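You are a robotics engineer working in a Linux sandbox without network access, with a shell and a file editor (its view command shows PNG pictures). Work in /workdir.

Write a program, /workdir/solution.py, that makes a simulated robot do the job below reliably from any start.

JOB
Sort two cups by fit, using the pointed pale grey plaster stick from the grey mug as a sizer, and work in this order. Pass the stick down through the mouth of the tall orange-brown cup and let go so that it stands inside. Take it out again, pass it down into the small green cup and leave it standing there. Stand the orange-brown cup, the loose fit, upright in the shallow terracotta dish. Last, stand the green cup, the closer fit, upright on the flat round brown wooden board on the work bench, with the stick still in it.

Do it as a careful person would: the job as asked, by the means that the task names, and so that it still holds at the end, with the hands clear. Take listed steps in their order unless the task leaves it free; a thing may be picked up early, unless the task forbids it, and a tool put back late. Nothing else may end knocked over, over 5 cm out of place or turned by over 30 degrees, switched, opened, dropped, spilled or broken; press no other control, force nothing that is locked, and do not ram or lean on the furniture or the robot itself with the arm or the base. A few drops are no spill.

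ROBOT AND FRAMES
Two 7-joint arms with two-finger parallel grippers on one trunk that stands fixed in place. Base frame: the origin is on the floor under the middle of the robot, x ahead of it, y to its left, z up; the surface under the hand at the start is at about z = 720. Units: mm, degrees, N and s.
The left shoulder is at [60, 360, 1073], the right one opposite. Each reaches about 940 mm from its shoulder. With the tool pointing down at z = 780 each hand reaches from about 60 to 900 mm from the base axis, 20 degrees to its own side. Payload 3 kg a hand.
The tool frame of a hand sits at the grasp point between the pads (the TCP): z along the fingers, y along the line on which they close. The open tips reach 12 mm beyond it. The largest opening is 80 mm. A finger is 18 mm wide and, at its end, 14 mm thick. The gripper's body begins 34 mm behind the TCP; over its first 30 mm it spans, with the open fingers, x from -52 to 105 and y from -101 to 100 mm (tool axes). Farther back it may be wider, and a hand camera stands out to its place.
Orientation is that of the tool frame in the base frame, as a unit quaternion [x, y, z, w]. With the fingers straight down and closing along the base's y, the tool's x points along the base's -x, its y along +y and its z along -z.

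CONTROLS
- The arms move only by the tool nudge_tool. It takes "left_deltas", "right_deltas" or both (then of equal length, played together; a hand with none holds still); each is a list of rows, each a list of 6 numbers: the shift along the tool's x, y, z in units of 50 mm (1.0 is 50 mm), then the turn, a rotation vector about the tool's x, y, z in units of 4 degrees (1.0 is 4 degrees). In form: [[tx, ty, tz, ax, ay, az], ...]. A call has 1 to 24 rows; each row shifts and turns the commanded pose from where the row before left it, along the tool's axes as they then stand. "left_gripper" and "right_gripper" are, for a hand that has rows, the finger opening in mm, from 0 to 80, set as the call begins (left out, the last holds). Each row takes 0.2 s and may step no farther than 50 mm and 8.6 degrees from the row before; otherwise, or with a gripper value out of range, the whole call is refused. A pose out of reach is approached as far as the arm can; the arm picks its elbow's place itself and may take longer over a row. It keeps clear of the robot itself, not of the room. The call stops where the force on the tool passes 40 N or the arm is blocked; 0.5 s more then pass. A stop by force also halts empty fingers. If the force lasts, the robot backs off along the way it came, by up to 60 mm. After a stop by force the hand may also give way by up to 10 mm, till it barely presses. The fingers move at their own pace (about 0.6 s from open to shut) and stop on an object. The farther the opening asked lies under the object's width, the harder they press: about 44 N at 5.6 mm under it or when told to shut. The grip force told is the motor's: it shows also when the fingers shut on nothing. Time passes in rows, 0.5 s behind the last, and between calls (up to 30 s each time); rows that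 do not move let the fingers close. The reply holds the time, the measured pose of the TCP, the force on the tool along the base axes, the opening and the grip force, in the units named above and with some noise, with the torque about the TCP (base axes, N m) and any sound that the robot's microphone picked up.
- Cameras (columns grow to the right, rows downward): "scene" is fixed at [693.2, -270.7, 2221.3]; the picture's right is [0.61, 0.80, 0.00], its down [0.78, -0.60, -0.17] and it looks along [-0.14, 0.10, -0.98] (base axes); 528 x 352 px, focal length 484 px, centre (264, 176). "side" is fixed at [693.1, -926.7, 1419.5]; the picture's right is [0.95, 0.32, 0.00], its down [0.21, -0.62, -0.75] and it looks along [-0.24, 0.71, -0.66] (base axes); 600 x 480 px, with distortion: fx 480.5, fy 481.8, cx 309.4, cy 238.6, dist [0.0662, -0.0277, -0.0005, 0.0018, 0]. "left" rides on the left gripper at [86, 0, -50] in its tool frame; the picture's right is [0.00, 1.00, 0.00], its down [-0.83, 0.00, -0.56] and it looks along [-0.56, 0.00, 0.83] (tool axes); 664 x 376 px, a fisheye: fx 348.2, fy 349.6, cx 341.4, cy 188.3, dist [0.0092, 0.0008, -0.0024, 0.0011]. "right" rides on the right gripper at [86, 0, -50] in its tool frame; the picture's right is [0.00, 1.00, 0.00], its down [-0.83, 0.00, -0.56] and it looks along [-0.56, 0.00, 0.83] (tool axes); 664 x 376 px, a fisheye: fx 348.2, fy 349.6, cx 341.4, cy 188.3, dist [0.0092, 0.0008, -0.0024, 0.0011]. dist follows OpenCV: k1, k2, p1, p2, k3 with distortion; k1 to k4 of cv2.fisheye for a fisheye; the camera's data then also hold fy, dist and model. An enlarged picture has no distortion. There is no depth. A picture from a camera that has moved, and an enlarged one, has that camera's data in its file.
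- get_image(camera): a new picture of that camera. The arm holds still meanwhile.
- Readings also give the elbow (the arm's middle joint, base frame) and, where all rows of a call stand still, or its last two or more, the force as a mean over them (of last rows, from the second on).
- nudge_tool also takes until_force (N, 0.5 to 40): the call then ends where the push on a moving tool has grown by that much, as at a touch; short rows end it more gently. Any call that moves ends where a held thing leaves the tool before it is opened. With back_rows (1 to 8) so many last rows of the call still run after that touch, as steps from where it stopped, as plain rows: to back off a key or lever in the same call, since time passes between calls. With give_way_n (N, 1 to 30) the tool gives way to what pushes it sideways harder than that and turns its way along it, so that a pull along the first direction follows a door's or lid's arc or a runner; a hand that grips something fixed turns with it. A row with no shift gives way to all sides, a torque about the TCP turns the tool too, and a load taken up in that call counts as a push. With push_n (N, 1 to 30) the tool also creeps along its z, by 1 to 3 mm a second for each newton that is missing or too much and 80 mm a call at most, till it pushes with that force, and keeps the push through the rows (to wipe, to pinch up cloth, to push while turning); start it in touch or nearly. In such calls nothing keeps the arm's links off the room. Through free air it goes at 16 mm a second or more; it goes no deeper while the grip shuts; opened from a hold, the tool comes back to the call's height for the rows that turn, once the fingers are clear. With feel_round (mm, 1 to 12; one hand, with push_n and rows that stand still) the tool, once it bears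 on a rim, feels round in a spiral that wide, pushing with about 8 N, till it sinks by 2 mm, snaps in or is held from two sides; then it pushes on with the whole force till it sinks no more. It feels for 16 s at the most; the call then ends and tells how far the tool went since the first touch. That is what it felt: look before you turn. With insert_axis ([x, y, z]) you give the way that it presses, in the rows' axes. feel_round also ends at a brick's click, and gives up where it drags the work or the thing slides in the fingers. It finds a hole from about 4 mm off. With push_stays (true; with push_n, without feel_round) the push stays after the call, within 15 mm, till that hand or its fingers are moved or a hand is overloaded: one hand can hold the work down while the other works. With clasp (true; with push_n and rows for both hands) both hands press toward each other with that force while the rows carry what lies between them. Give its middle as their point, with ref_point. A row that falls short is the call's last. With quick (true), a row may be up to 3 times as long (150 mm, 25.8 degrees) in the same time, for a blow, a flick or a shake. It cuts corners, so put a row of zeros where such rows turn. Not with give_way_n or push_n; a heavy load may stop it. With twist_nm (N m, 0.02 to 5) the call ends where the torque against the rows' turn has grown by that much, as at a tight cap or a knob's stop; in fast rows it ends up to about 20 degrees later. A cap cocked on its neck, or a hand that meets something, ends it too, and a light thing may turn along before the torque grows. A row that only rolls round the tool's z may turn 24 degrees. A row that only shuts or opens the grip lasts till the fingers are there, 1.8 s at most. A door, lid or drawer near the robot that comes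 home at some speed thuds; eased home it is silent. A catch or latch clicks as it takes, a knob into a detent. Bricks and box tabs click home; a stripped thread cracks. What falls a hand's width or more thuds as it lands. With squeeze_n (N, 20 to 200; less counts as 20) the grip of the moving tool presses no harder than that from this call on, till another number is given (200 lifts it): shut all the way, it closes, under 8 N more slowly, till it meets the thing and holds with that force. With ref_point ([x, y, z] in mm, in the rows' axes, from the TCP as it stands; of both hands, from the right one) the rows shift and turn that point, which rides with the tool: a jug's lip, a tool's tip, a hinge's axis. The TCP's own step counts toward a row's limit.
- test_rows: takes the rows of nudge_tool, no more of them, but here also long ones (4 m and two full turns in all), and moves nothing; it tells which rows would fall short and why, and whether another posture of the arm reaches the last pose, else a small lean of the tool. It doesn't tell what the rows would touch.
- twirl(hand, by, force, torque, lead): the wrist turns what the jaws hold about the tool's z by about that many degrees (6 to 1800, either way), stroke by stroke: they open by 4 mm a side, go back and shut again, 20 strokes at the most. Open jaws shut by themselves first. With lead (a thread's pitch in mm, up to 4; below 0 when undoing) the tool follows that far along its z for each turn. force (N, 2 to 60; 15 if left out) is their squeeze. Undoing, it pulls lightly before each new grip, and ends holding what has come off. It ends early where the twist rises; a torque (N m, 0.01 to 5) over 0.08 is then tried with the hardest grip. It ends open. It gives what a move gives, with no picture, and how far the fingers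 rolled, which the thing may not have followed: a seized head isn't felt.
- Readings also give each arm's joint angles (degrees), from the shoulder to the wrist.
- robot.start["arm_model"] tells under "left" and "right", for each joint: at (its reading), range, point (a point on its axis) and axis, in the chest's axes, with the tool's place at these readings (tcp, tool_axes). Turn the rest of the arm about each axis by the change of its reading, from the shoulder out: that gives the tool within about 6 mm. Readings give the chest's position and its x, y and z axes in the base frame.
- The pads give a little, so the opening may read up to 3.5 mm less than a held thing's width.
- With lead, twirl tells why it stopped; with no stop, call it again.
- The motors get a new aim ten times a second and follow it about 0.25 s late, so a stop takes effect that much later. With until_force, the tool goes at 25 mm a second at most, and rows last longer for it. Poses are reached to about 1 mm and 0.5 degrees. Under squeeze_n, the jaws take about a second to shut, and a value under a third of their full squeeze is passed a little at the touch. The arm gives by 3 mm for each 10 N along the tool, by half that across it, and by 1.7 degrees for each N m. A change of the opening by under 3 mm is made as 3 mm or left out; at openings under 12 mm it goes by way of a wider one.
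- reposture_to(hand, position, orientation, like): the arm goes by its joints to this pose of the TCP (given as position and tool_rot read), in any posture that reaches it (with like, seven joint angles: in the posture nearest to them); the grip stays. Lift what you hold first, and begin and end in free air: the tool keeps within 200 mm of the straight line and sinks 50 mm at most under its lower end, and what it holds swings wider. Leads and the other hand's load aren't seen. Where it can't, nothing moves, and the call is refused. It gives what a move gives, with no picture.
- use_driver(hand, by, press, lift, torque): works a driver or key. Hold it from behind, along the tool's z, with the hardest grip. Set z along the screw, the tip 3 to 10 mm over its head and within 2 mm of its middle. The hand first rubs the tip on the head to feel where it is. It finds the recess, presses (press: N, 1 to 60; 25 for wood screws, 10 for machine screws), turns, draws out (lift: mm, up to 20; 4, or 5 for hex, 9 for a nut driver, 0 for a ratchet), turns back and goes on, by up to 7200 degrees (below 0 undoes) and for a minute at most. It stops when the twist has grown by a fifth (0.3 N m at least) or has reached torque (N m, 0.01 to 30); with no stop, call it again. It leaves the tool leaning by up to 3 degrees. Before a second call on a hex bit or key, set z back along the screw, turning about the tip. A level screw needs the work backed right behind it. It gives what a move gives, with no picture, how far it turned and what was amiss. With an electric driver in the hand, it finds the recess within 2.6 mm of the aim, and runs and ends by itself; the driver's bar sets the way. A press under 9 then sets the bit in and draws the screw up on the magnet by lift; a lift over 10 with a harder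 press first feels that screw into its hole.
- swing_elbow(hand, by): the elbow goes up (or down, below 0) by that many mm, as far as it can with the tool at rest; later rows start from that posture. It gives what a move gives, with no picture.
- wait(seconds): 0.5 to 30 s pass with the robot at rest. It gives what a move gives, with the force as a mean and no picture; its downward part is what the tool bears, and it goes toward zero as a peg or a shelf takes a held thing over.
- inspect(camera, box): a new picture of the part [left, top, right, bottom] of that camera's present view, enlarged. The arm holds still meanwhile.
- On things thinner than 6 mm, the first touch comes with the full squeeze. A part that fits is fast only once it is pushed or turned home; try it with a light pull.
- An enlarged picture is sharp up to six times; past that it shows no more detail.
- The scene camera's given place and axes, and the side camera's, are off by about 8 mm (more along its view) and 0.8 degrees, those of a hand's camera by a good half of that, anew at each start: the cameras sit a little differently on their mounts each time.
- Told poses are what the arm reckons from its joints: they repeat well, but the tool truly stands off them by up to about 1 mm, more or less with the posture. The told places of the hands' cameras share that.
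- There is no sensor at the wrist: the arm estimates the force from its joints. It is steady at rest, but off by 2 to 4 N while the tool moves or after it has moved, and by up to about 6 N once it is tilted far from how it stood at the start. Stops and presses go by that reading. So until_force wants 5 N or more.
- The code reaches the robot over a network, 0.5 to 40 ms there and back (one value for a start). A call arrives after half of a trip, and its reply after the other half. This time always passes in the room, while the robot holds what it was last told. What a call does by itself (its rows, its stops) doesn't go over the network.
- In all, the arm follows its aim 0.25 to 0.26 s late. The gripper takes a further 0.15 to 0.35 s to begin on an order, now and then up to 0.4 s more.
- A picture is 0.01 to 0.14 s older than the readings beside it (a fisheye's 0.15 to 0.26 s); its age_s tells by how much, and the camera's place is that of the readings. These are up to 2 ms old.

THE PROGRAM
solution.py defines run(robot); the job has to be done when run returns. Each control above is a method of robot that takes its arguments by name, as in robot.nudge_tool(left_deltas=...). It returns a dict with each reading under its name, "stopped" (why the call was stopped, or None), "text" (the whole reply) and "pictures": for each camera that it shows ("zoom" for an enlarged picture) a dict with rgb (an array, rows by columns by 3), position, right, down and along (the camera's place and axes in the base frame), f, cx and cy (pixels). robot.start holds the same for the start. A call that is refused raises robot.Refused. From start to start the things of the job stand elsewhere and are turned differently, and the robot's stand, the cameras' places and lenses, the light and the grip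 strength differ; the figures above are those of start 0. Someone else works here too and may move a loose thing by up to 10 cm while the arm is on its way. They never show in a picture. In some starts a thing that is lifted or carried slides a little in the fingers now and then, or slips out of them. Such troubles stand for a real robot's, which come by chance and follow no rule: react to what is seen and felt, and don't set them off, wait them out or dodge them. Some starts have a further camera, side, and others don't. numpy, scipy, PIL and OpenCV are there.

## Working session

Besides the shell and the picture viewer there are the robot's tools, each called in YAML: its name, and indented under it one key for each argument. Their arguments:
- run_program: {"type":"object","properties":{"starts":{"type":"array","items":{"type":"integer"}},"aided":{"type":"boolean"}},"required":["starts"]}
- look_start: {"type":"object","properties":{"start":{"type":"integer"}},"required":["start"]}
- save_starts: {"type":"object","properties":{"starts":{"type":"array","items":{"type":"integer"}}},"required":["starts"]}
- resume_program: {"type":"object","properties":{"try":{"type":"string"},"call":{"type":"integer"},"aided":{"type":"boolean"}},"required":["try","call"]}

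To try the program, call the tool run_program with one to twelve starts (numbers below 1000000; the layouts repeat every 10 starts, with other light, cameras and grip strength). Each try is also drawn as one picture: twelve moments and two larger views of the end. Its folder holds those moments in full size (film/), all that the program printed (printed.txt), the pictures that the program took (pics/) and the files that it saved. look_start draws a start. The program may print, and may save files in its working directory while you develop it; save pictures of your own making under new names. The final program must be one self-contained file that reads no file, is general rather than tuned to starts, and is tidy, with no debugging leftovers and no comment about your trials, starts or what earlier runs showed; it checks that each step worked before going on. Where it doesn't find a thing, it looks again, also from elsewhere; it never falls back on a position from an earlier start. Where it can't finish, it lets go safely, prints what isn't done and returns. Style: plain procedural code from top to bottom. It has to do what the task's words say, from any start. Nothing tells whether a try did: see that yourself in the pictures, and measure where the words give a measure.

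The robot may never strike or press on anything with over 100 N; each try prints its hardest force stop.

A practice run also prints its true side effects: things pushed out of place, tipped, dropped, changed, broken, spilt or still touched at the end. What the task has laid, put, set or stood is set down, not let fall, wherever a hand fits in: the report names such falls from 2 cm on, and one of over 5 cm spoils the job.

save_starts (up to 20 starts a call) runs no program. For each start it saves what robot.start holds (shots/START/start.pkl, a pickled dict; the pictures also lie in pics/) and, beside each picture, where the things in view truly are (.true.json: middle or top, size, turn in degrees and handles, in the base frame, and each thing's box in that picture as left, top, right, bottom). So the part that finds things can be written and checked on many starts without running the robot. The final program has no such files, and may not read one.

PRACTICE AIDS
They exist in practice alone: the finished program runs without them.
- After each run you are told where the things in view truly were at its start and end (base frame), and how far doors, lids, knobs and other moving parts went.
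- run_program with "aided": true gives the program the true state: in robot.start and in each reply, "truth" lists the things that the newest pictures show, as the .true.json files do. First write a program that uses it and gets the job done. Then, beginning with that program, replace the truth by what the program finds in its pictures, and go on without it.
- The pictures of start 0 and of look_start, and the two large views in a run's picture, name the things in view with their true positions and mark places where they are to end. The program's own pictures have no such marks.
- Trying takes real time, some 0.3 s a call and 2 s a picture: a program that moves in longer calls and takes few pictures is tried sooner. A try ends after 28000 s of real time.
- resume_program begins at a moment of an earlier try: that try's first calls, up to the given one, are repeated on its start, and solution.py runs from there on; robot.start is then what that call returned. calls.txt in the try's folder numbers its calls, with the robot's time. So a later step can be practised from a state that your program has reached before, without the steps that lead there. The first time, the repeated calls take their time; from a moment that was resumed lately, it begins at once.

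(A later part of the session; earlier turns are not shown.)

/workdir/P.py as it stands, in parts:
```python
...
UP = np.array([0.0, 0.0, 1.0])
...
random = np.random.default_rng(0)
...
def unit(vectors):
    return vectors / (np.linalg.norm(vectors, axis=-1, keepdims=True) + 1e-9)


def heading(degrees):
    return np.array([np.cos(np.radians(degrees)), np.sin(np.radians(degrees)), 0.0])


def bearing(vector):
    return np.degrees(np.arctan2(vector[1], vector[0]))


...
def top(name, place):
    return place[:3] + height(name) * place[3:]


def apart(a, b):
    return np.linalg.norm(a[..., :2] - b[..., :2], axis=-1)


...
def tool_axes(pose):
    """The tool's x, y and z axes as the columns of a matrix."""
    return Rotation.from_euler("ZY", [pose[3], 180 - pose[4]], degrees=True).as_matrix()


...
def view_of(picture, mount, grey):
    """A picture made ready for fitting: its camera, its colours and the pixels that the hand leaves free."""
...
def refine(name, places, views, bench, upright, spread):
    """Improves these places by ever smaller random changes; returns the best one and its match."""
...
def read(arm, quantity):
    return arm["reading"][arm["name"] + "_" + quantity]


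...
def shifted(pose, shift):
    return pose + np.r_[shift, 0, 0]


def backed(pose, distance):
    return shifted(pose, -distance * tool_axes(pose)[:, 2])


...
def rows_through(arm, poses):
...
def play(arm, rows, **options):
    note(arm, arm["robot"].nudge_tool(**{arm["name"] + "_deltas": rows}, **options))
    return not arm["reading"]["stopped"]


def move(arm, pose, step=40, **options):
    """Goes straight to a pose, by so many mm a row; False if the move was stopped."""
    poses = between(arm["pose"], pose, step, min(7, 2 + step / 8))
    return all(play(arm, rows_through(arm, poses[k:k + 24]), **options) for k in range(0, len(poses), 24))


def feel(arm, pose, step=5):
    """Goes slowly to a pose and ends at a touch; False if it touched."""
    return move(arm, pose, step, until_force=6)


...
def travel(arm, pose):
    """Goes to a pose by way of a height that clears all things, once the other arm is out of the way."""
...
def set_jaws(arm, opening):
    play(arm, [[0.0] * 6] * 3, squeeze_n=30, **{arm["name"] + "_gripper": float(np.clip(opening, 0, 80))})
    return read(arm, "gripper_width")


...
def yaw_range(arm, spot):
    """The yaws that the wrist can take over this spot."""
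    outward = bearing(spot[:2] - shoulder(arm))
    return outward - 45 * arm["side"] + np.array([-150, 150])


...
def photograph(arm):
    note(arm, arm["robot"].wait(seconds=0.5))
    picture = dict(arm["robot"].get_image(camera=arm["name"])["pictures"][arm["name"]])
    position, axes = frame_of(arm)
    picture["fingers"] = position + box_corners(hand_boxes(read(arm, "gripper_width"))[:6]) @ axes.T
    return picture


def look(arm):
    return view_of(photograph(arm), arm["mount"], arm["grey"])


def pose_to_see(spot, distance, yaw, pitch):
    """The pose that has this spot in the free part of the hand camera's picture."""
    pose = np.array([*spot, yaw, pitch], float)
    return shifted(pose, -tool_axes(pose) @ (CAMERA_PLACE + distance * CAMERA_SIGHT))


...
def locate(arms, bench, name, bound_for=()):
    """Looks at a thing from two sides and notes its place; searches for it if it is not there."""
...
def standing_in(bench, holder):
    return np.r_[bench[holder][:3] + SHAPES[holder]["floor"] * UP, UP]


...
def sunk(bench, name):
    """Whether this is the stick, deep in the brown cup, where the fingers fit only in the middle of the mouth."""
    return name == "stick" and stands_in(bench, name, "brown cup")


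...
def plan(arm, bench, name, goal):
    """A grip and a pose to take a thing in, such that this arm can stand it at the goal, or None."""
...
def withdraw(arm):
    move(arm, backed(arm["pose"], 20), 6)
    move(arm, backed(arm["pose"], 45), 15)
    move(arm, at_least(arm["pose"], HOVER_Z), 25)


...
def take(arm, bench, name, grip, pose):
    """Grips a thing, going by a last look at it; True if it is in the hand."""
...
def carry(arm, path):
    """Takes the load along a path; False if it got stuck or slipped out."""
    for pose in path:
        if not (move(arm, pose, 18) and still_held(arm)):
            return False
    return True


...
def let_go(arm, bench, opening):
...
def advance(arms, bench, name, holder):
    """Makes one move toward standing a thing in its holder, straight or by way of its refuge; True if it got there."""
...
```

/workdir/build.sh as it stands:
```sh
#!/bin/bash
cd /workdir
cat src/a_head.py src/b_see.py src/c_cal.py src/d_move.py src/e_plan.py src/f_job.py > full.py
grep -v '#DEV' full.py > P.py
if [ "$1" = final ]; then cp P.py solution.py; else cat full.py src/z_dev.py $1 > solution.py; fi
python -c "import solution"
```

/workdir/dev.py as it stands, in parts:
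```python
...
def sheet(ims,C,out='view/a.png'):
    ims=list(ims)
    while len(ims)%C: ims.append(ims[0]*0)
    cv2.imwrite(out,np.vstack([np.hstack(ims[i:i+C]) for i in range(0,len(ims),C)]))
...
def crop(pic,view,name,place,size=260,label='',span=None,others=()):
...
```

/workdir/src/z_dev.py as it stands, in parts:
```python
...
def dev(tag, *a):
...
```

```bash
cd /workdir; for f in runs/018_*; do echo $f; tail -n +9 $f/dev.txt | grep -v "confirm #.*cup\|plan\|locate.*cup" | sed 's/(89.*) \[[^]]*\]//' | cut -c1-150; done
```

```text
runs/018_start20
55s c44 wheel [784.8 342.6 720.    0.    0.    1. ]
69s c51 locate #6 stick [ 529.2 -100.1  726. ]  0.66 err [-0.8 -0.1  0. ] 
76s c58 confirm #7 stick [530.1 -99.7 726. ]  0.60 err [0.1 0.3 0. ] 
81s c62 take stick True  right [ 530.3 -100.2  814.1   83.8    0.2] w 38.0 0.1 F [1.9, 0.5, -0.1] 
83s c63 shut stick right [ 530.2 -100.3  814.1   83.8    0.2] w 26.0 26.9 F [1.8, 0.3, 0.1] 
88s c68 held 0.56 #8 stick [ 482.4 -213.4  834.8] lean 1@68 0.58 err [-1.1  1.9 -2.2] tilt 1
97s c72 lower [ 482.9 -214.5  815.1   84.1    0.2] right [ 483.2 -214.   815.2   84.1    0.1] w 26.0 27.0 F [-0.1, -1.0, 2.5] the force on the tool ch
110s c84 locate #10 stick [ 482.1 -213.4  727. ]  0.64 err [0.1 0.6 0. ] 
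116s c91 confirm #12 stick [ 483.1 -212.7  727. ]  0.59 err [1.1 1.3 0. ] 
122s c95 take stick True  right [ 482.6 -213.3  815.4    4.1    0. ] w 29.9 0.0 F [1.0, -0.5, 3.3] 
123s c96 shut stick right [ 482.6 -213.4  815.4    4.1   -0.1] w 26.0 26.7 F [0.9, -0.5, 3.3] 
126s c99 DROP 60
148s c117 locate #14 stick [ 484.8 -206.6  727. ]  0.77 err [0.8 0.4 0. ] 
154s c124 confirm #16 stick [ 485. -206.  727.]  0.67 err [1. 1. 0.] 
160s c128 take stick True  right [ 481.9 -213.4  816.     4.4    0.1] w 29.1 0.1 F [1.7, -1.5, 3.3] 
161s c129 shut stick right [ 482.  -213.4  816.     4.4    0.1] w 26.0 26.7 F [1.7, -1.4, 3.2] 
165s c132 DROP 96
184s c149 locate #18 stick [ 488.3 -207.2  728.5] lean 21@-116 0.48 err [-0.3  0.2  0.9] tilt 22
190s c156 confirm tipped #20 stick [ 488.3 -207.2  728.5] lean 21@-116 0.52 err [-0.3  0.2  0.9] tilt 22
198s c160 take stick False  right [ 482.9 -213.4  823.6  -15.9   -0.3] w 28.9 0.1 F [0.9, -0.1, 1.2] the force on the tool changed by as much as w
218s c176 locate #22 stick [ 487.2 -207.   728.4] lean 19@-160 0.43 err [-1.3 -0.2  0.2] tilt 21
225s c183 confirm tipped #24 stick [ 487.2 -207.   728.4] lean 19@-160 0.54 err [-1.3 -0.2  0.2] tilt 21
233s c187 take stick True  right [ 483.9 -212.8  816.   -76.     0.2] w 28.6 0.0 F [-0.5, -0.1, 0.8] 
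234s c188 shut stick right [ 484.3 -212.4  816.3  -75.9   -0.1] w 0.0 20.6 F [-1.0, 0.9, 2.6] 
254s c205 locate #26 stick [ 494.5 -209.9  728.4] lean 19@-107 0.46 err [ 1.  -0.4  0.3] tilt 21
262s c212 confirm tipped #28 stick [ 494.5 -209.9  728.4] lean 19@-107 0.55 err [ 1.  -0.4  0.3] tilt 21
270s c216 take stick True  right [ 483.4 -215.8  815.3  174.5    0. ] w 29.1 0.1 F [-0.9, -0.1, -0.2] 
272s c217 shut stick right [ 483.5 -215.8  815.6  174.5    0. ] w 0.0 21.1 F [0.5, -1.1, 0.9] 
291s c234 locate #30 stick [ 490.  -200.3  728.7] lean 23@-143 0.41 err [-0.8  2.4  0.1] tilt 24
300s c241 confirm tipped #32 stick [ 490.  -200.3  728.7] lean 23@-143 0.59 err [-0.8  2.4  0.1] tilt 24
308s c245 take stick True  right [ 482.5 -214.4  816.2  113.8   -0. ] w 29.1 0.0 F [0.7, -0.6, 2.0] 
310s c246 shut stick right [ 482.4 -214.2  816.4  113.8    0. ] w 0.0 20.8 F [0.2, 0.2, 2.6] 
329s c263 locate #34 stick [ 511.  -210.6  728.7] lean 23@-134 0.42 err [ 6.5 -0.6  0. ] tilt 22
337s c270 confirm tipped #36 stick [ 511.  -210.6  728.7] lean 23@-134 0.45 err [ 6.5 -0.6  0. ] tilt 22
345s c274 take stick True  right [ 482.7 -216.   815.5  173.9    0. ] w 29.1 0.0 F [-0.4, -1.2, 2.2] 
346s c275 shut stick right [ 482.7 -216.   815.7  173.3    0. ] w 0.0 21.1 F [-0.3, -1.9, 2.2] 
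366s c292 locate #38 stick [ 491.2 -202.9  728.8] lean 25@-155 0.54 err [ 0.4  2.1 -0.6] tilt 24
374s c299 confirm tipped #40 stick [ 491.2 -202.9  728.8] lean 25@-155 0.57 err [ 0.4  2.1 -0.6] tilt 24
383s c303 take stick True  right [ 479.7 -217.7  816.6  -76.2   -0.4] w 28.9 0.1 F [2.1, -0.3, 0.3] 
384s c304 shut stick right [ 479.7 -217.7  816.5  -76.2   -0.4] w 0.0 21.3 F [2.9, 0.3, -0.5] 
404s c321 locate #42 stick [ 491.6 -208.7  728.7] lean 23@-109 0.43 err [0.2 1.3 0. ] tilt 23
Stopped: too many moves have failed.
Not done: standing the stick in the green cup.
runs/018_start25
56s c44 wheel [835.1 392.7 720.    0.    0.    1. ]
71s c51 locate #6 stick [579.2 -51.1 726. ]  0.68 err [-0.8 -1.1  0. ] 
79s c58 confirm #7 stick [580.  -49.2 726. ]  0.62 err [-0.   0.8  0. ] 
84s c62 take stick True  right [579.9 -49.5 814.5  75.6   0.4] w 36.9 0.1 F [0.0, 0.5, -2.2] 
86s c63 shut stick right [579.9 -49.4 814.6  75.6   0.4] w 26.0 27.2 F [0.2, 0.5, -2.3] 
93s c68 held 0.53 #8 stick [ 561.7 -293.7  835.2] lean 2@91 0.55 err [-0.4 -0.  -0.8] tilt 1
102s c72 lower [ 560.2 -291.5  815.6   72.8    0.4] right [ 560.  -291.1  817.4   72.4    0.1] w 25.2 25.4 F [0.2, 1.2, 0.7] the force on the tool cha
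114s c84 locate #10 stick [ 559.5 -292.3  727. ]  0.62 err [-0.5 -0.3  0. ] 
120s c91 confirm #12 stick [ 560.  -292.2  727. ]  0.53 err [ 0.  -0.2  0. ] 
126s c95 take stick True  right [ 561.1 -291.1  815.4   -6.9    0.1] w 30.4 0.1 F [-0.3, 0.3, -0.4] 
127s c96 shut stick right [ 561.  -291.2  815.3   -7.3   -0.2] w 26.0 26.8 F [0.1, 0.9, -0.3] 
130s c99 DROP 36
151s c117 locate #14 stick [ 567.9 -296.1  727.6] lean 8@-32 0.65 err [ 1.8 -2.4  1. ] tilt 14
159s c124 confirm tipped #16 stick [ 567.9 -296.1  727.6] lean 8@-32 0.45 err [ 1.8 -2.4  1. ] tilt 14
166s c128 take stick True  right [ 561.  -291.   816.4   52.8   -0.2] w 29.1 0.1 F [-0.7, 0.5, -0.8] 
168s c129 shut stick right [ 560.5 -290.8  816.3   52.7    0.2] w 0.0 18.7 F [1.2, 1.0, -0.3] 
188s c146 locate #18 stick [ 557.4 -282.5  728.3] lean 18@-123 0.52 err [-1.1  2.1 -0.4] tilt 17
196s c153 confirm tipped #20 stick [ 557.4 -282.5  728.3] lean 18@-123 0.58 err [-1.1  2.1 -0.4] tilt 17
204s c157 take stick True  right [ 560.7 -291.9  816.3  133.     0. ] w 29.1 0.0 F [0.4, 0.7, -1.9] 
206s c158 shut stick right [ 560.3 -291.2  816.7  132.7   -0. ] w 0.0 18.2 F [0.6, 1.7, -1.1] 
226s c175 locate #22 stick [ 556.4 -283.3  728.5] lean 21@-56 0.58 err [-0.6  2.3 -1.1] tilt 17
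239s c183 confirm tipped #24 stick [ 556.4 -283.3  728.5] lean 21@-56 0.45 err [-0.6  2.3 -1.1] tilt 17
247s c187 take stick True  right [ 561.9 -292.5  816.6  212.6    0. ] w 29.1 0.1 F [0.6, 0.9, -1.4] 
248s c188 shut stick right [ 561.8 -292.5  816.6  212.6   -0. ] w 25.5 28.7 F [0.7, 0.8, -1.6] 
252s c191 DROP 89
272s c208 locate #26 stick [ 562.2 -294.4  727.9] lean 13@-46 0.42 err [ 1.  -1.5  0.5] tilt 16
287s c216 confirm tipped #28 stick [ 562.2 -294.4  727.9] lean 13@-46 0.51 err [ 1.  -1.5  0.5] tilt 16
294s c220 take stick True  right [ 561.  -292.2  815.9  222.5    0.3] w 28.6 0.2 F [0.6, 1.3, 0.0] 
296s c221 shut stick right [ 560.7 -292.5  816.4  222.5    0.3] w 0.0 9.8 F [0.0, -0.3, 0.2] 
317s c238 locate #30 stick [ 555.9 -279.8  728.2] lean 16@-5 0.61 err [-0.4  2.8 -0.1] tilt 17
326s c245 confirm tipped #32 stick [ 555.9 -279.8  728.2] lean 16@-5 0.55 err [-0.4  2.8 -0.1] tilt 17
334s c249 take stick True  right [ 560.8 -290.6  816.1  -67.3   -0.4] w 29.1 0.1 F [0.4, 1.7, -0.9] 
336s c250 shut stick right [ 560.7 -290.1  816.5  -67.2   -0.4] w 0.0 18.9 F [0.5, 0.9, -0.1] 
356s c267 locate #34 stick [ 552.9 -287.1  728.4] lean 20@-64 0.53 err [0.2 0.9 0.1] tilt 18
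365s c274 confirm tipped #36 stick [ 552.9 -287.1  728.4] lean 20@-64 0.56 err [0.2 0.9 0.1] tilt 18
373s c278 take stick True  right [ 560.4 -291.3  815.7   12.9   -0. ] w 29.1 0.0 F [0.1, 0.0, -1.3] 
375s c279 shut stick right [ 561.3 -291.   816.4   12.9   -0. ] w 0.0 19.0 F [-0.8, 0.2, -1.2] 
396s c296 locate #38 stick [ 552.7 -289.7  728.4] lean 20@-5 0.65 err [-0.1 -1.6  0. ] tilt 21
404s c303 confirm tipped #40 stick [ 552.7 -289.7  728.4] lean 20@-5 0.56 err [-0.1 -1.6  0. ] tilt 21
412s c307 take stick True  right [ 560.3 -291.5  815.3   82.8    0.1] w 29.1 0.2 F [-0.4, 1.1, 0.6] 
414s c308 shut stick right [ 560.8 -291.7  815.3   82.9    0.1] w 0.0 18.9 F [-1.1, 2.0, -0.1] 
434s c325 locate #42 stick [ 543.5 -270.3  729.2] lean 31@-61 0.49 err [-2.2  8.4 -3.9] tilt 20
Stopped: too many moves have failed.
Not done: standing the stick in the green cup.
runs/018_start27
53s c44 wheel [836.2 443.9 720.    0.    0.    1. ]
70s c51 locate #6 stick [578.9  -0.3 726. ]  0.67 err [-1.1 -0.3  0. ] 
76s c58 confirm #7 stick [579.8   0.3 726. ]  0.65 err [-0.2  0.3  0. ] 
82s c62 take stick True  right [580.    0.3 813.9  79.7   0.2] w 38.1 0.0 F [1.4, -0.6, -0.4] 
83s c63 shut stick right [580.1   0.2 814.9  79.7   0.2] w 25.9 26.8 F [1.5, -0.9, -1.0] 
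89s c68 held 0.57 #8 stick [ 507.5 -206.5  831.2] lean 2@124 0.59 err [ 0.7  3.8 -3.8] tilt 1
98s c72 lower [ 505.  -208.9  815.9   73.7    0.2] right [ 505.5 -209.   815.8   74.     0.3] w 25.9 26.9 F [1.8, -0.9, -1.4] the force on the tool ch
111s c84 locate #10 stick [ 506.  -209.3  727. ]  0.62 err [-0.   0.7  0. ] 
117s c91 confirm #12 stick [ 506.2 -208.9  727. ]  0.58 err [0.2 1.1 0. ] 
122s c95 take stick True  right [ 505.2 -208.1  815.8   -6.1   -0.1] w 30.0 0.0 F [1.5, -1.2, -0.4] 
124s c96 shut stick right [ 505.1 -208.1  815.7   -6.1   -0.1] w 25.9 27.0 F [1.3, -1.4, -0.4] 
127s c99 DROP 59
148s c117 locate #14 stick [ 501.4 -204.4  727. ]  0.67 err [-0.6  1.6  0. ] 
154s c124 confirm #16 stick [ 502.8 -205.1  727. ]  0.65 err [0.8 0.9 0. ] 
160s c128 take stick True  right [ 505.4 -208.8  816.4    4.2    0.1] w 28.9 0.1 F [-0.3, 1.4, 0.2] 
162s c129 shut stick right [ 505.2 -208.8  816.3    4.2    0.5] w 25.9 27.4 F [0.2, 1.3, -0.2] 
165s c132 DROP 103
188s c149 locate #18 stick [ 523.5 -219.4  728.1] lean 15@-151 0.47 err [ 5.1 -2.3  0.2] tilt 15
194s c156 confirm tipped #20 stick [ 523.5 -219.4  728.1] lean 15@-151 0.59 err [ 5.1 -2.3  0.2] tilt 15
202s c160 take stick True  right [ 505.  -208.5  816.4  -16.2    0.2] w 28.9 0.0 F [3.5, -0.6, -0.2] 
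204s c161 shut stick right [ 505.2 -208.6  816.9  -16.2    0.2] w 0.0 21.7 F [4.0, -0.5, 1.8] 
227s c178 locate #22 stick [ 518.4 -204.9  728.7] lean 24@-178 0.50 err [ 2.3  3.5 -1.2] tilt 21
235s c185 confirm tipped #24 stick [ 518.4 -204.9  728.7] lean 24@-178 0.52 err [ 2.3  3.5 -1.2] tilt 21
243s c189 take stick True  right [ 505.1 -208.5  816.8  -96.2    0.1] w 29.2 0.5 F [0.5, 2.2, -0.9] 
245s c190 shut stick right [ 505.  -208.2  816.4  -96.2    0.1] w 0.0 20.6 F [1.1, 2.3, -1.9] 
267s c207 locate #26 stick [ 371.1 -293.6  722.2] lean 32@120 0.53 err [-149.9  -43.6  -12.5] tilt 16
274s c213 locate #27 stick [ 449.9 -144.8  721.6] lean 23@-86 0.32 err [-54.7  57.5  -8.8] tilt 16
296s c229 hunt #28 stick [ 516.3 -217.8  728. ] lean 14@-138 0.53 err [ 0.2 -3.   0.3] tilt 16
305s c235 locate #29 stick [ 516.9 -203.8  728.5] lean 21@-120 0.43 err [ 0.7  2.9 -1.2] tilt 16
314s c242 confirm tipped #31 stick [ 516.9 -203.8  728.5] lean 21@-120 0.44 err [ 0.7  2.9 -1.2] tilt 16
322s c246 take stick True  right [ 504.  -209.8  816.5  163.8   -0.3] w 28.9 0.1 F [1.6, -0.5, -0.4] 
323s c247 shut stick right [ 504.8 -210.1  816.8  163.8   -0.3] w 0.0 20.4 F [2.0, 0.0, 1.3] 
344s c264 locate #33 stick [ 510.5 -215.3  728.5] lean 21@170 0.47 err [-1.3  0.1  0.8] tilt 22
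353s c271 confirm tipped #35 stick [ 510.5 -215.3  728.5] lean 21@170 0.60 err [-1.3  0.1  0.8] tilt 22
362s c275 take stick False  right [ 503.5 -212.1  818.4   83.7    0. ] w 28.9 0.1 F [1.2, 0.5, -1.2] the force on the tool changed by as much as w
382s c291 locate #37 stick [ 511.2 -215.2  728.4] lean 19@121 0.75 err [-1.1 -1.7  0.4] tilt 19
390s c298 confirm tipped #39 stick [ 511.2 -215.2  728.4] lean 19@121 0.67 err [-1.1 -1.7  0.4] tilt 19
398s c302 take stick True  right [ 502.5 -210.7  815.4   23.7    0. ] w 28.9 0.1 F [2.2, 0.8, -0.3] 
400s c303 shut stick right [ 502.8 -210.6  815.9   23.7    0. ] w 0.0 21.3 F [3.0, 0.8, 0.7] 
421s c320 locate #41 stick [ 509.4 -209.   728.4] lean 20@-173 0.50 err [-2.4  3.6  1.1] tilt 22
429s c327 confirm tipped #43 stick [ 509.4 -209.   728.4] lean 20@-173 0.61 err [-2.4  3.6  1.1] tilt 22
437s c331 take stick False  right [ 502.7 -211.8  823.4   93.5   -0.2] w 28.9 0.0 F [1.7, 1.7, -2.8] the force on the tool changed by as much as w
457s c347 locate #45 stick [ 514.7 -210.6  728.5] lean 20@141 0.63 err [-1.3  1.7  1. ] tilt 22
Stopped: too many moves have failed.
Not done: standing the stick in the green cup.
```

```bash
cd /workdir; cat >> dev.py <<'E'
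def load(f):
    L,Pc=pickle.load(open(f+'/log.pkl','rb'))
    def view(spec):
        i,mount,grey=spec; p=dict(Pc[i]); p['rgb']=cv2.imdecode(p['rgb'],1)
        if 'fingers' not in p: p['fingers']=p['hidden'][:6]
        return p,P.view_of(p,mount,grey)
    return L,view
E
cat > t12.py <<'E'
import dev,P,numpy as np
ims=[]
for f,ks in (('018_start20',(18,22,34,38)),('018_start25',(14,26,42)),('018_start27',(18,26,29,37,41))):
    L,view=dev.load('runs/'+f)
    for k in ks:
        e=L[k]
        for s in e['views']:
            p,v=view(s); ims.append(dev.crop(p,v,'stick',e['place'],size=220,span=150,label=f"{f[-2:]}#{k} {e['score']:.2f}"))
dev.sheet(ims,6)
E
python t12.py
```

```text
(no output)
```

View /workdir/view/a.png

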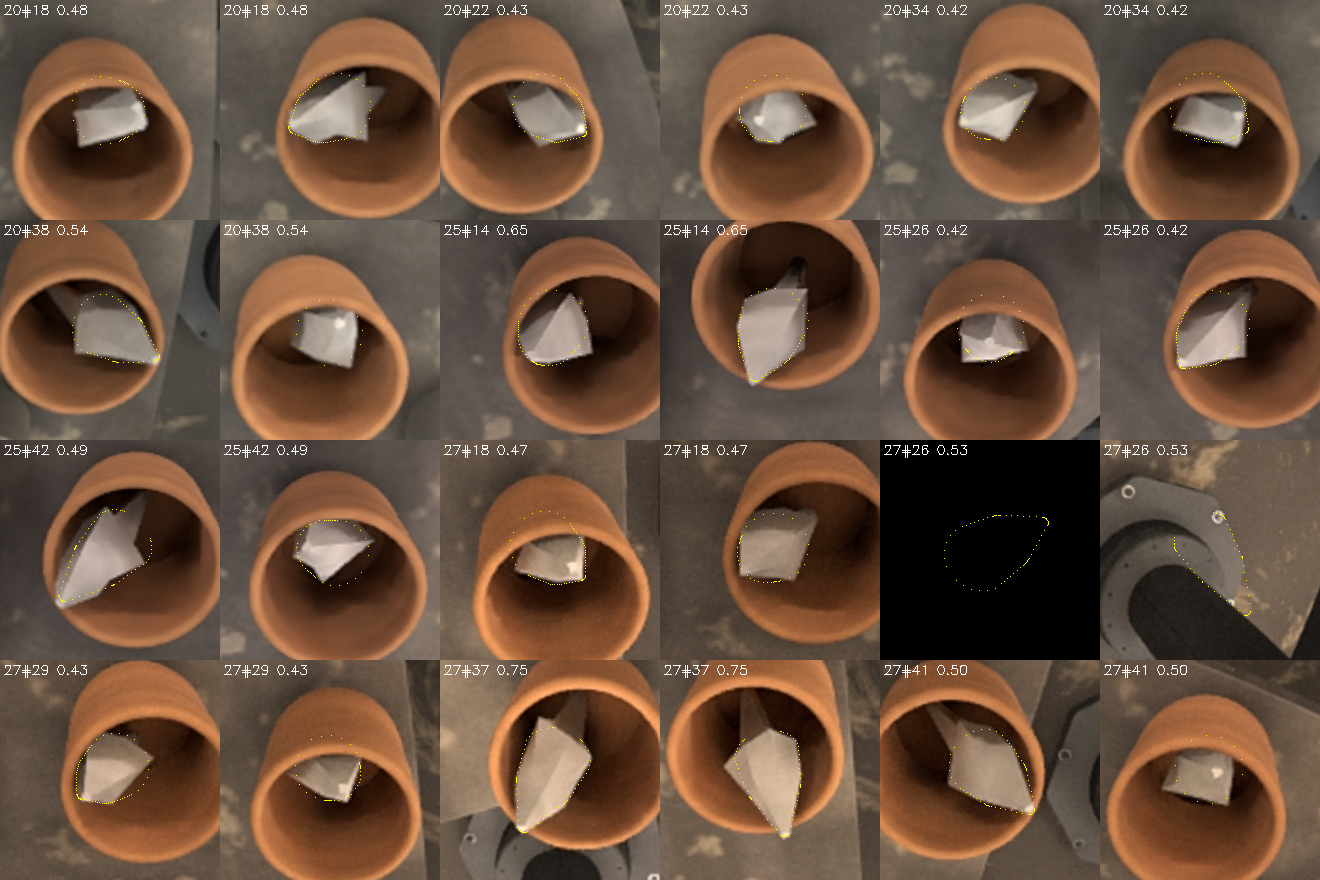

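```bash
cd /workdir; cat > src/x_pinch.py <<'E'

def _tr(arm, tag):
    photograph(arm); s, c = _TRUTH.get('stick'), _TRUTH.get('brown cup')
    if s and c: dev(tag, 'mid', np.array(s['centre'][:2]) - c['centre'][:2], s['centre'][2], 'tilt', s.get('tilt'), 'cup', c['centre'][:2], c.get('tilt'), 'tcp', (arm['pose'][:2] - c['centre'][:2]).round(1), arm['pose'][2:].round(1), 'w', read(arm, 'gripper_width'), read(arm, 'grip_force'), read(arm, 'contact_force'))
    return s
def swing(arm, foot, a0, a1, rise=1.0):
    pose = arm['pose'].copy(); path = []
    n = int(np.degrees(np.arccos(min(1, a0 @ a1))) / 1.5) + 2
    rv = unit(np.cross(a0, a1)) * np.arccos(min(1, a0 @ a1))
    for k in np.linspace(0, 1, n)[1:]:
        R = Rotation.from_rotvec(rv * k); z = R.apply(tool_axes(pose)[:, 2])
        path.append(np.r_[foot + R.apply(pose[:3] - foot) + rise * k * UP, pose[3], np.degrees(np.arctan2(z @ heading(pose[3]), -z[2]))])
    play(arm, rows_through(arm, path))
def work(arms, bench, done):
    arm = arms[1]; rs = np.random.default_rng(int(abs(bench['stick']).sum() * 1000))
    locate(arms, bench, 'stick'); advance(arms, bench, 'stick', 'brown cup')
    for cyc in range(13):
        locate(arms, bench, 'stick'); cup = bench['brown cup']; views = []
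        yaw = np.clip(arm['pose'][3], -60, 60); travel(arm, np.r_[arm['pose'][:3], yaw, 0])
        for b in (0, 120, 240):
            move(arm, pose_to_see(cup[:3] + 50 * heading(b), 260, yaw, -28)); views.append(look(arm))
        bench['brown cup'] = cup = refine('brown cup', cup[None], views, bench, True, 3)[0]
        dev('down', 'stick', bench['stick'], 0, views); s = _TRUTH['stick']; place = bench['stick']
        if not sunk(bench, 'stick') and apart(np.array(s['centre']), cup) > 30: dev('OUT'); return
        if s.get('tilt', 0) < 5:
            bench['stick'] = np.r_[s['centre'][:2], 727, UP]; dev('UPRIGHT off', bench['stick'][:2] - cup[:2])
            found = plan(arm, bench, 'stick', standing_in(bench, 'green cup'))
            if found and take(arm, bench, 'stick', *found):
                up = rs.uniform(70, 112); carry(arm, [shifted(arm['pose'], np.r_[rs.normal(0, 2, 2), up])])
                play(arm, [[*rs.normal(0, 0.1, 2), -0.05, 0, 0, 0]] * 4, **{arm['name'] + '_gripper': 45}); dev('DROP', round(up)); let_go(arm, bench, 45)
            continue
        b = bearing(top('stick', place) - s['centre']); t = np.radians(s['tilt']); axis = np.sin(t) * heading(b) + np.cos(t) * UP
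        foot = s['centre'] - 56 * axis; dev('LEAN', s['tilt'], round(b), 'foot', foot[:2] - cup[:2], 'est', place[:2] - cup[:2])
        low, high = yaw_range(arm, cup); yaw = min((b + 180 * k for k in range(-2, 3)), key=lambda y: abs(y - (low + high) / 2))
        spot = foot + (823 - foot[2]) / axis[2] * axis; pose = np.r_[spot[:2], 832, yaw, 0]
        travel(arm, backed(pose, 40)); set_jaws(arm, 32); feel(arm, pose)
        play(arm, [[0.] * 6] * 3, squeeze_n=20, **{arm['name'] + '_gripper': 0.}); _tr(arm, ' pinch')
        swing(arm, foot, axis, UP); _tr(arm, ' swung'); d = apart(foot, cup); out = unit(np.r_[foot[:2] - cup[:2], 0])
        if d > 6 and cyc % 2:
            move(arm, shifted(arm['pose'], -d * out), 2); _tr(arm, ' dragged'); 
            s = _TRUTH['stick']
            if s.get('tilt', 0) > 3: move(arm, shifted(arm['pose'], d * out), 2); _tr(arm, ' back')
        elif d > 6:
            p = arm['pose'].copy(); move(arm, shifted(p, (23 - d) * out), 2); _tr(arm, ' levered')
            move(arm, shifted(p, (5 - d) * out), 2); _tr(arm, ' back')
        play(arm, [[0.] * 6] * 3, **{arm['name'] + '_gripper': read(arm, 'gripper_width') + 4}); set_jaws(arm, 32); _tr(arm, ' open'); withdraw(arm)
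        bench['stick'] = standing_in(bench, 'brown cup')
E
./build.sh src/x_pinch.py
```

```text
(no output)
```

run_program:
  starts: [20,27]
  aided: true

```text
start 20: the program ran to its end; ended at 619 s after 556 calls; force stops 0; side effects: none; picture: runs/019_start20/film.png
truly, at the start (base frame, mm): plaster stopper middle [530.0, -100.0, 782.0], turned -90.0 degrees; brown bisque cup middle [483.0, -214.0, 769.0], turned -173.0 degrees; green cup middle [431.0, -9.0, 751.0], turned -175.0 degrees; terracotta dish middle [563.0, -469.0, 740.0], turned 7.0 degrees; round bat middle [573.0, 216.0, 724.0], turned 97.0 degrees; rubber kidney rib middle [729.0, -332.0, 723.0], turned -110.0 degrees; wooden modeling stick middle [695.0, -490.0, 724.0], turned -85.0 degrees; grey mug middle [549.0, -100.0, 749.0], turned 0.0 degrees; wooden rib middle [723.0, -199.0, 723.0], turned -78.0 degrees; banding wheel head middle [830.0, -520.0, 796.0], turned to -0.0 degrees (shut 0.0, open 360.0)
truly, at the end (base frame, mm): plaster stopper middle [487.0, -207.0, 779.0], turned -133.0 degrees; brown bisque cup middle [483.0, -215.0, 769.0], turned -176.0 degrees; green cup middle [431.0, -9.0, 751.0], turned -175.0 degrees; terracotta dish middle [563.0, -469.0, 740.0], turned 7.0 degrees; round bat middle [573.0, 216.0, 724.0], turned 97.0 degrees
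truly, parts that move: banding wheel head turns from 0 (shut) to 360 (open) degrees: -0 at the start, -0 to -0 on the way, -0 at the end; wheel speed knob turns from 0 (shut) to 200 (open) degrees: 0 at the start, 0 to 0 on the way, 0 at the end; wheel direction switch turns from 14 (shut) to -14 (open) degrees: 14 at the start, 14 to 14 on the way, 14 at the end; wheel power switch turns from 14 (shut) to -14 (open) degrees: 14 at the start, 14 to 14 on the way, 14 at the end; mister trigger turns from 0 (shut) to 20 (open) degrees: -0 at the start, -0 to -0 on the way, -0 at the end
Done: the brown cup stands in the dish, the green cup with the stick on the board.

start 27: the program ran to its end; ended at 623 s after 546 calls; force stops 0; side effects: none; picture: runs/019_start27/film.png
truly, at the start (base frame, mm): plaster stopper middle [580.0, 0.0, 782.0], turned -90.0 degrees; brown bisque cup middle [505.0, -209.0, 769.0], turned -31.0 degrees; green cup middle [612.0, 132.0, 751.0], turned -48.0 degrees; terracotta dish middle [554.0, -420.0, 740.0], turned -42.0 degrees; round bat middle [624.0, 337.0, 724.0], turned 74.0 degrees; grey mug middle [599.0, 0.0, 749.0], turned 0.0 degrees; water pail middle [829.0, 408.0, 907.0], turned -90.0 degrees; wooden modeling stick middle [745.0, -390.0, 724.0], turned -85.0 degrees; rubber kidney rib middle [779.0, -232.0, 723.0], turned -110.0 degrees
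truly, at the end (base frame, mm): plaster stopper middle [503.0, -192.0, 783.0], turned -71.0 degrees; brown bisque cup middle [510.0, -206.0, 769.0], turned -35.0 degrees; green cup middle [612.0, 132.0, 751.0], turned -48.0 degrees; terracotta dish middle [554.0, -420.0, 740.0], turned -42.0 degrees; round bat middle [624.0, 337.0, 724.0], turned 74.0 degrees
truly, parts that move: wheel speed knob turns from 0 (shut) to 200 (open) degrees: 0 at the start, 0 to 0 on the way, 0 at the end; wheel direction switch turns from 14 (shut) to -14 (open) degrees: 14 at the start, 14 to 14 on the way, 14 at the end; wheel power switch turns from 14 (shut) to -14 (open) degrees: 14 at the start, 14 to 14 on the way, 14 at the end; banding wheel head turns from 0 (shut) to 360 (open) degrees: -0 at the start, -0 to -0 on the way, -0 at the end; mister trigger turns from 0 (shut) to 20 (open) degrees: -0 at the start, -0 to -0 on the way, -0 at the end
Done: the brown cup stands in the dish, the green cup with the stick on the board.
```

```bash
cd /workdir; for f in runs/019_*; do echo $f; tail -n +17 $f/dev.txt | grep -v "confirm\|plan\|locate\|down\|take stick True" | sed 's/(89.*) \[[^]]*\]//; s/^[0-9]*s //' | cut -c1-150; done
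```

```text
runs/019_start20
c72 lower [ 482.5 -213.7  815.9   84.1    0.2] right [ 482.4 -213.6  815.9   84.3    0.3] w 25.7 27.0 F [0.1, -0.7, 1.4] the force on the tool changed
c93 UPRIGHT off [-1.3 -2.2]
c106 shut stick right [ 483.1 -212.7  816.     3.7   -0. ] w 25.7 27.0 F [1.7, -1.9, 1.1] 
c108 DROP 93
c129 UPRIGHT off [-0.6 -3. ]
c142 shut stick right [ 482.  -213.1  815.2   64.1    0.1] w 26.0 26.2 F [1.7, -1.2, 2.0] 
c144 DROP 102
c164 UPRIGHT off [ -5.4 -15.1]
c177 shut stick right [ 482.7 -212.   815.9  -15.9    0.2] w 0.0 20.8 F [1.1, -1.4, 2.3] 
c198 LEAN 24 29 foot [ -8.6 -14.4] est [-7.7 -8.9]
c206  pinch mid [11. -3.] 780.0 tilt 24 cup [483.0, -214.0] 0 tcp [28.6  7.2] [832.8  29.1   0.3] w 10.9 15.7 [-1.2, 0.6, 3.5]
c209  swung mid [ -7. -13.] 786.0 tilt 3 cup [483.0, -214.0] 0 tcp [-12.4 -15.6] [842.6  29.2  24.1] w 10.7 14.7 [-0.4, -0.2, 2.4]
c212  dragged mid [2. 1.] 785.0 tilt 3 cup [483.0, -214.0] 0 tcp [-2.9 -1.2] [841.6  29.2  24.1] w 10.4 14.9 [2.1, -0.1, 1.2]
c216  open mid [-10.  -7.] 781.0 tilt 18 cup [483.0, -214.0] 0 tcp [-2.9 -1.2] [841.6  29.2  24.1] w 31.5 0.1 [2.1, -0.1, 1.5]
c236 LEAN 18 -5 foot [-27.1  -6.7] est [-68.3  19.9]
c244  pinch mid [-10.  -7.] 781.0 tilt 18 cup [483.0, -214.0] 0 tcp [ 4.2 -8.7] [831.1  -5.    0. ] w 0.0 20.6 [1.4, -1.3, 0.5]
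c247  swung mid [-11.  -6.] 783.0 tilt 31 cup [474.0, -215.0] 10 tcp [-20.5  -4.7] [837.8  -5.1  17.7] w 0.0 20.5 [2.7, -0.7, 6.4]
c250  levered mid [-11.  -5.] 783.0 tilt 28 cup [477.0, -215.0] 7 tcp [-18.4  -3.3] [837.9  -5.2  17.7] w 0.0 20.5 [0.6, -1.8, 4.9]
c253  back mid [-10.  -4.] 780.0 tilt 22 cup [483.0, -215.0] 0 tcp [-7.4  0.6] [836.8  -5.2  17.7] w 0.0 20.9 [1.2, -1.7, 1.8]
c257  open mid [-10.  -4.] 780.0 tilt 22 cup [483.0, -215.0] 0 tcp [-7.4  0.6] [836.8  -5.2  17.7] w 32.0 0.1 [1.2, -1.7, 1.8]
c277 LEAN 22 -167 foot [11.   0.4] est [10.1 -1.2]
c285  pinch mid [-11.  -3.] 781.0 tilt 22 cup [483.0, -215.0] 0 tcp [-27.   -8.1] [831.6  13.6   0.2] w 13.0 16.8 [0.1, 0.2, 2.0]
c288  swung mid [10.  2.] 786.0 tilt 2 cup [483.0, -215.0] 0 tcp [13.1  1.5] [839.5  13.2 -21.8] w 13.0 16.9 [0.2, 0.0, 0.1]
c291  dragged mid [-1.  1.] 785.0 tilt 1 cup [483.0, -215.0] 0 tcp [2.2 1.1] [839.   13.2 -21.9] w 13.0 15.7 [-0.3, 0.7, -2.0]
c295  open mid [-1.  2.] 783.0 tilt 0 cup [483.0, -215.0] 0 tcp [2.2 1.1] [839.   13.2 -21.9] w 32.0 0.0 [-0.2, 0.8, -1.7]
c315 UPRIGHT off [-0.3  1.4]
c328 shut stick right [ 482.4 -214.3  815.3   64.3   -0.1] w 26.0 26.3 F [1.3, 0.5, 2.1] 
c330 DROP 76
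c351 LEAN 13 -117 foot [-1.4 -3.4] est [-1.9 -5.6]
c359  pinch mid [ -7. -13.] 783.0 tilt 13 cup [483.0, -215.0] 0 tcp [-10.9 -22. ] [832.2  63.4   0. ] w 15.3 17.2 [0.6, 1.4, 1.0]
c362  swung mid [-1. -2.] 785.0 tilt 1 cup [483.0, -215.0] 0 tcp [-0.2 -0.8] [835.9  63.  -12.5] w 15.3 17.3 [-0.4, 0.7, 0.6]
c366  open mid [-3. -2.] 783.0 tilt 0 cup [483.0, -215.0] 0 tcp [ 0.  -0.8] [836.   63.  -12.9] w 32.2 0.1 [0.0, 1.3, 1.2]
c386 UPRIGHT off [-2.5 -2.4]
c399 shut stick right [ 482.3 -215.3  816.2   74.4   -0.2] w 25.5 27.2 F [0.4, -0.6, 2.9] 
c401 DROP 103
c421 LEAN 22 17 foot [-9.3 -7.7] est [-7.8 -1.4]
c429  pinch mid [11.  0.] 780.0 tilt 22 cup [483.0, -215.0] 0 tcp [27.3  4.5] [832.9  16.8  -0.1] w 11.7 16.4 [1.2, -0.2, 0.3]
c432  swung mid [-10.  -6.] 784.0 tilt 1 cup [483.0, -215.0] 0 tcp [-13.   -7.8] [839.5  17.1  21.9] w 11.7 16.4 [-1.0, -0.9, 0.0]
c435  dragged mid [0. 1.] 784.0 tilt 1 cup [483.0, -215.0] 0 tcp [-3.2  0. ] [839.7  16.7  22.2] w 11.7 16.2 [0.6, 0.9, -1.0]
c439  open mid [-1.  1.] 783.0 tilt 0 cup [483.0, -215.0] 0 tcp [-3.2  0. ] [839.6  16.7  22.2] w 31.7 0.1 [0.7, 0.8, -0.7]
c459 UPRIGHT off [-0.8  0.5]
c472 shut stick right [ 482.2 -214.9  816.5   64.     0.4] w 25.5 26.8 F [-0.4, -0.9, 0.9] 
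c474 DROP 76
c495 UPRIGHT off [8.3 7.5]
c508 shut stick right [ 482.7 -214.8  816.3  124.1    0.1] w 0.0 21.1 F [-1.6, -0.1, 1.8] 
c528 LEAN 22 -110 foot [11.2  7.3] est [15.  14.6]
c536  pinch mid [  3. -12.] 780.0 tilt 22 cup [483.0, -215.0] 0 tcp [ -1.3 -28.4] [832.   70.2   0.1] w 13.0 17.7 [-0.5, -0.8, 0.7]
c539  swung mid [10.  8.] 786.0 tilt 2 cup [483.0, -215.0] 0 tcp [12.6 10.5] [840.1  69.8 -21.9] w 13.0 17.9 [-0.2, 0.1, 0.2]
c542  levered mid [13.  6.] 786.0 tilt 12 cup [483.0, -215.0] 0 tcp [20.8 16.2] [839.7  69.9 -22.1] w 12.5 16.5 [1.9, -1.8, -1.1]
c545  back mid [-2. -4.] 786.0 tilt 11 cup [483.0, -215.0] 0 tcp [5.1 5.8] [839.9  69.8 -21.9] w 12.2 16.0 [3.4, 1.5, -0.3]
c549  open mid [4. 8.] 779.0 tilt 25 cup [483.0, -215.0] 0 tcp [5.1 5.8] [839.9  69.8 -21.9] w 32.2 0.2 [3.4, 1.5, 0.0]
Done: the brown cup stands in the dish, the green cup with the stick on the board.
runs/019_start27
c72 lower [ 504.7 -209.5  815.8   73.8    0.2] right [ 504.7 -209.5  815.7   73.6    0. ] w 26.3 26.6 F [0.7, -1.3, -0.2] the force on the tool change
c93 UPRIGHT off [ 0.3 -0.5]
c106 shut stick right [ 506.8 -209.7  816.6  -16.3    0. ] w 25.5 27.3 F [1.4, -0.6, -1.1] 
c108 DROP 92
c129 UPRIGHT off [12.4  3.4]
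c142 shut stick right [ 507.2 -210.5  816.7  103.2   -0. ] w 25.5 27.1 F [1.5, 0.6, 0.7] 
c144 DROP 103
c164 LEAN 14 173 foot [-1.1 -1.1] est [-1.5  2.9]
c172  pinch mid [-15.   0.] 782.0 tilt 14 cup [507.0, -210.0] 0 tcp [-25.4   2.5] [832.3  -7.6   0. ] w 15.2 17.2 [1.1, -0.9, 0.3]
c175  swung mid [-1. -1.] 785.0 tilt 1 cup [507.0, -210.0] 0 tcp [ 0.9 -1. ] [837.   -7.4 -13.9] w 15.2 17.9 [0.9, 0.6, -1.8]
c179  open mid [-1. -2.] 783.0 tilt 0 cup [507.0, -210.0] 0 tcp [ 0.9 -1. ] [837.   -7.4 -13.9] w 32.2 0.0 [0.9, 0.7, -1.6]
c199 UPRIGHT off [-0.7 -2.5]
c212 shut stick right [ 506.2 -210.1  816.7   73.7   -0.3] w 25.5 26.7 F [1.8, 0.2, -2.3] 
c214 DROP 80
c234 LEAN 13 -155 foot [-3.3  4.9] est [ 1.5 17.4]
c242  pinch mid [-15.  -1.] 782.0 tilt 13 cup [507.0, -210.0] 0 tcp [-23.6  -3.6] [832.4  24.8   0.1] w 15.5 16.3 [1.9, -0.5, -1.9]
c245  swung mid [-3.  5.] 784.0 tilt 1 cup [507.0, -210.0] 0 tcp [-1.9  6. ] [834.9  24.6 -12.9] w 15.5 16.0 [0.9, -0.9, -2.2]
c249  open mid [-3.  4.] 783.0 tilt 0 cup [507.0, -210.0] 0 tcp [-1.9  6. ] [834.9  24.6 -12.9] w 32.6 0.2 [1.2, -0.9, -1.9]
c269 UPRIGHT off [-2.7  3.5]
c282 shut stick right [ 506.1 -210.5  815.6   74.1    0.1] w 26.3 26.9 F [3.2, 0.1, 0.5] 
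c284 DROP 106
c304 LEAN 16 -89 foot [4.2 2.3] est [5.4 1.3]
c312  pinch mid [  4. -13.] 782.0 tilt 16 cup [508.0, -209.0] 0 tcp [  4.1 -24.9] [831.3  91.1   0. ] w 15.9 16.6 [1.0, 0.9, -2.3]
c315  swung mid [3. 3.] 785.0 tilt 1 cup [508.0, -209.0] 0 tcp [3.2 4.5] [835.8  91.1 -16.1] w 15.5 15.8 [1.0, -1.5, -0.9]
c319  open mid [4. 3.] 783.0 tilt 0 cup [508.0, -209.0] 0 tcp [3.2 4.5] [835.8  91.1 -16.1] w 31.8 0.0 [0.9, -1.4, -0.6]
c338 UPRIGHT off [4.6 2.8]
c351 shut stick right [ 507.4 -208.6  815.9  -26.5   -0.2] w 0.0 20.8 F [-0.7, -0.4, -0.2] 
c371 LEAN 16 -63 foot [4.5 5.6] est [ 8.4 -0.2]
c379  pinch mid [10. -8.] 782.0 tilt 16 cup [508.0, -209.0] 0 tcp [ 16.8 -18.5] [832.4 116.9   0.3] w 15.2 16.2 [1.1, 0.6, -0.3]
c382  swung mid [3. 6.] 785.0 tilt 1 cup [508.0, -209.0] 0 tcp [3.1 8.1] [836.3 116.9 -16.1] w 14.8 16.2 [2.1, -0.1, -3.8]
c385  levered mid [10. 11.] 783.0 tilt 5 cup [510.0, -206.0] 0 tcp [10.6 17.2] [836.  116.9 -15.8] w 14.1 16.4 [1.3, -1.2, -2.2]
c388  back mid [3. 2.] 783.0 tilt 4 cup [510.0, -206.0] 0 tcp [-0.4  3.6] [837.1 116.9 -16.1] w 13.3 15.8 [1.6, 1.3, -1.8]
c392  open mid [7. 2.] 783.0 tilt 0 cup [510.0, -206.0] 0 tcp [-0.4  3.7] [837.1 116.9 -16.1] w 32.2 0.3 [1.3, 1.4, -2.4]
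c411 UPRIGHT off [7.1 1.5]
c424 shut stick right [ 509.8 -205.5  816.6   83.8   -0.1] w 0.0 20.2 F [0.3, 0.6, 0.1] 
c444 LEAN 15 115 foot [8.2 1.2] est [8.3 3.4]
c452  pinch mid [ 2. 15.] 782.0 tilt 15 cup [510.0, -206.0] 0 tcp [-2.9 24.9] [832.7 115.8  -0.2] w 14.8 16.4 [1.0, -1.0, -0.7]
c455  swung mid [7. 2.] 784.0 tilt 0 cup [510.0, -206.0] 0 tcp [8.9 0.2] [836.1 115.8  15.1] w 14.4 15.8 [1.9, -0.2, -2.6]
c458  levered mid [15.  3.] 784.0 tilt 6 cup [513.0, -205.0] 3 tcp [20.9  1.6] [836.8 115.9  15.4] w 14.1 14.6 [1.9, -1.6, 1.2]
c461  back mid [7. 2.] 783.0 tilt 5 cup [510.0, -206.0] 0 tcp [ 5.5 -0.2] [837.4 115.7  15. ] w 12.9 16.2 [5.4, -0.3, 3.8]
c465  open mid [-9.  8.] 781.0 tilt 22 cup [510.0, -206.0] 0 tcp [ 5.5 -0.3] [837.5 115.7  15. ] w 31.8 0.0 [4.9, -0.3, -1.1]
c484 LEAN 22 166 foot [11.2  1.8] est [10.   3.2]
c492  pinch mid [-9.  7.] 780.0 tilt 22 cup [510.0, -206.0] 0 tcp [-25.6  12.4] [831.7 -14.3   0.1] w 13.3 15.3 [0.9, 0.2, -0.8]
c495  swung mid [12.  2.] 784.0 tilt 1 cup [510.0, -206.0] 0 tcp [14.1  2.4] [839.2 -14.4 -22.2] w 12.9 14.6 [1.9, 0.2, -2.9]
c498  dragged mid [0. 0.] 783.0 tilt 1 cup [510.0, -206.0] 0 tcp [1.9 0.2] [838.5 -14.4 -22.1] w 12.9 14.2 [3.1, 1.3, -3.1]
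c502  open mid [ 0. -1.] 783.0 tilt 0 cup [510.0, -206.0] 0 tcp [1.9 0.2] [838.5 -14.4 -22.1] w 31.8 0.0 [3.2, 1.4, -2.7]
c522 UPRIGHT off [-0.1 -1.9]
c535 shut stick right [ 509.8 -205.3  815.6   34.2    0.2] w 26.3 26.9 F [0.6, -0.2, -0.4] 
c537 DROP 87
Done: the brown cup stands in the dish, the green cup with the stick on the board.
```

```bash
cd /workdir; cat > t12.py <<'E'
import dev,P,numpy as np
ims=[]
for f,ks in (('019_start20',(3,4,7,9)),('019_start27',(2,3,4,5,11))):
    L,view=dev.load('runs/'+f); D=[e for e in L if e['tag']=='down']
    for k in ks:
        e=D[k]
        for s in e['views']:
            p,v=view(s); ims.append(dev.crop(p,v,'brown cup',e['bench']['brown cup'],size=220,span=160,label=f"{f[-2:]}#{k} {p['truth']['stick'].get('tilt')}"))
dev.sheet(ims,6)
E
python t12.py
```

```text
(no output)
```

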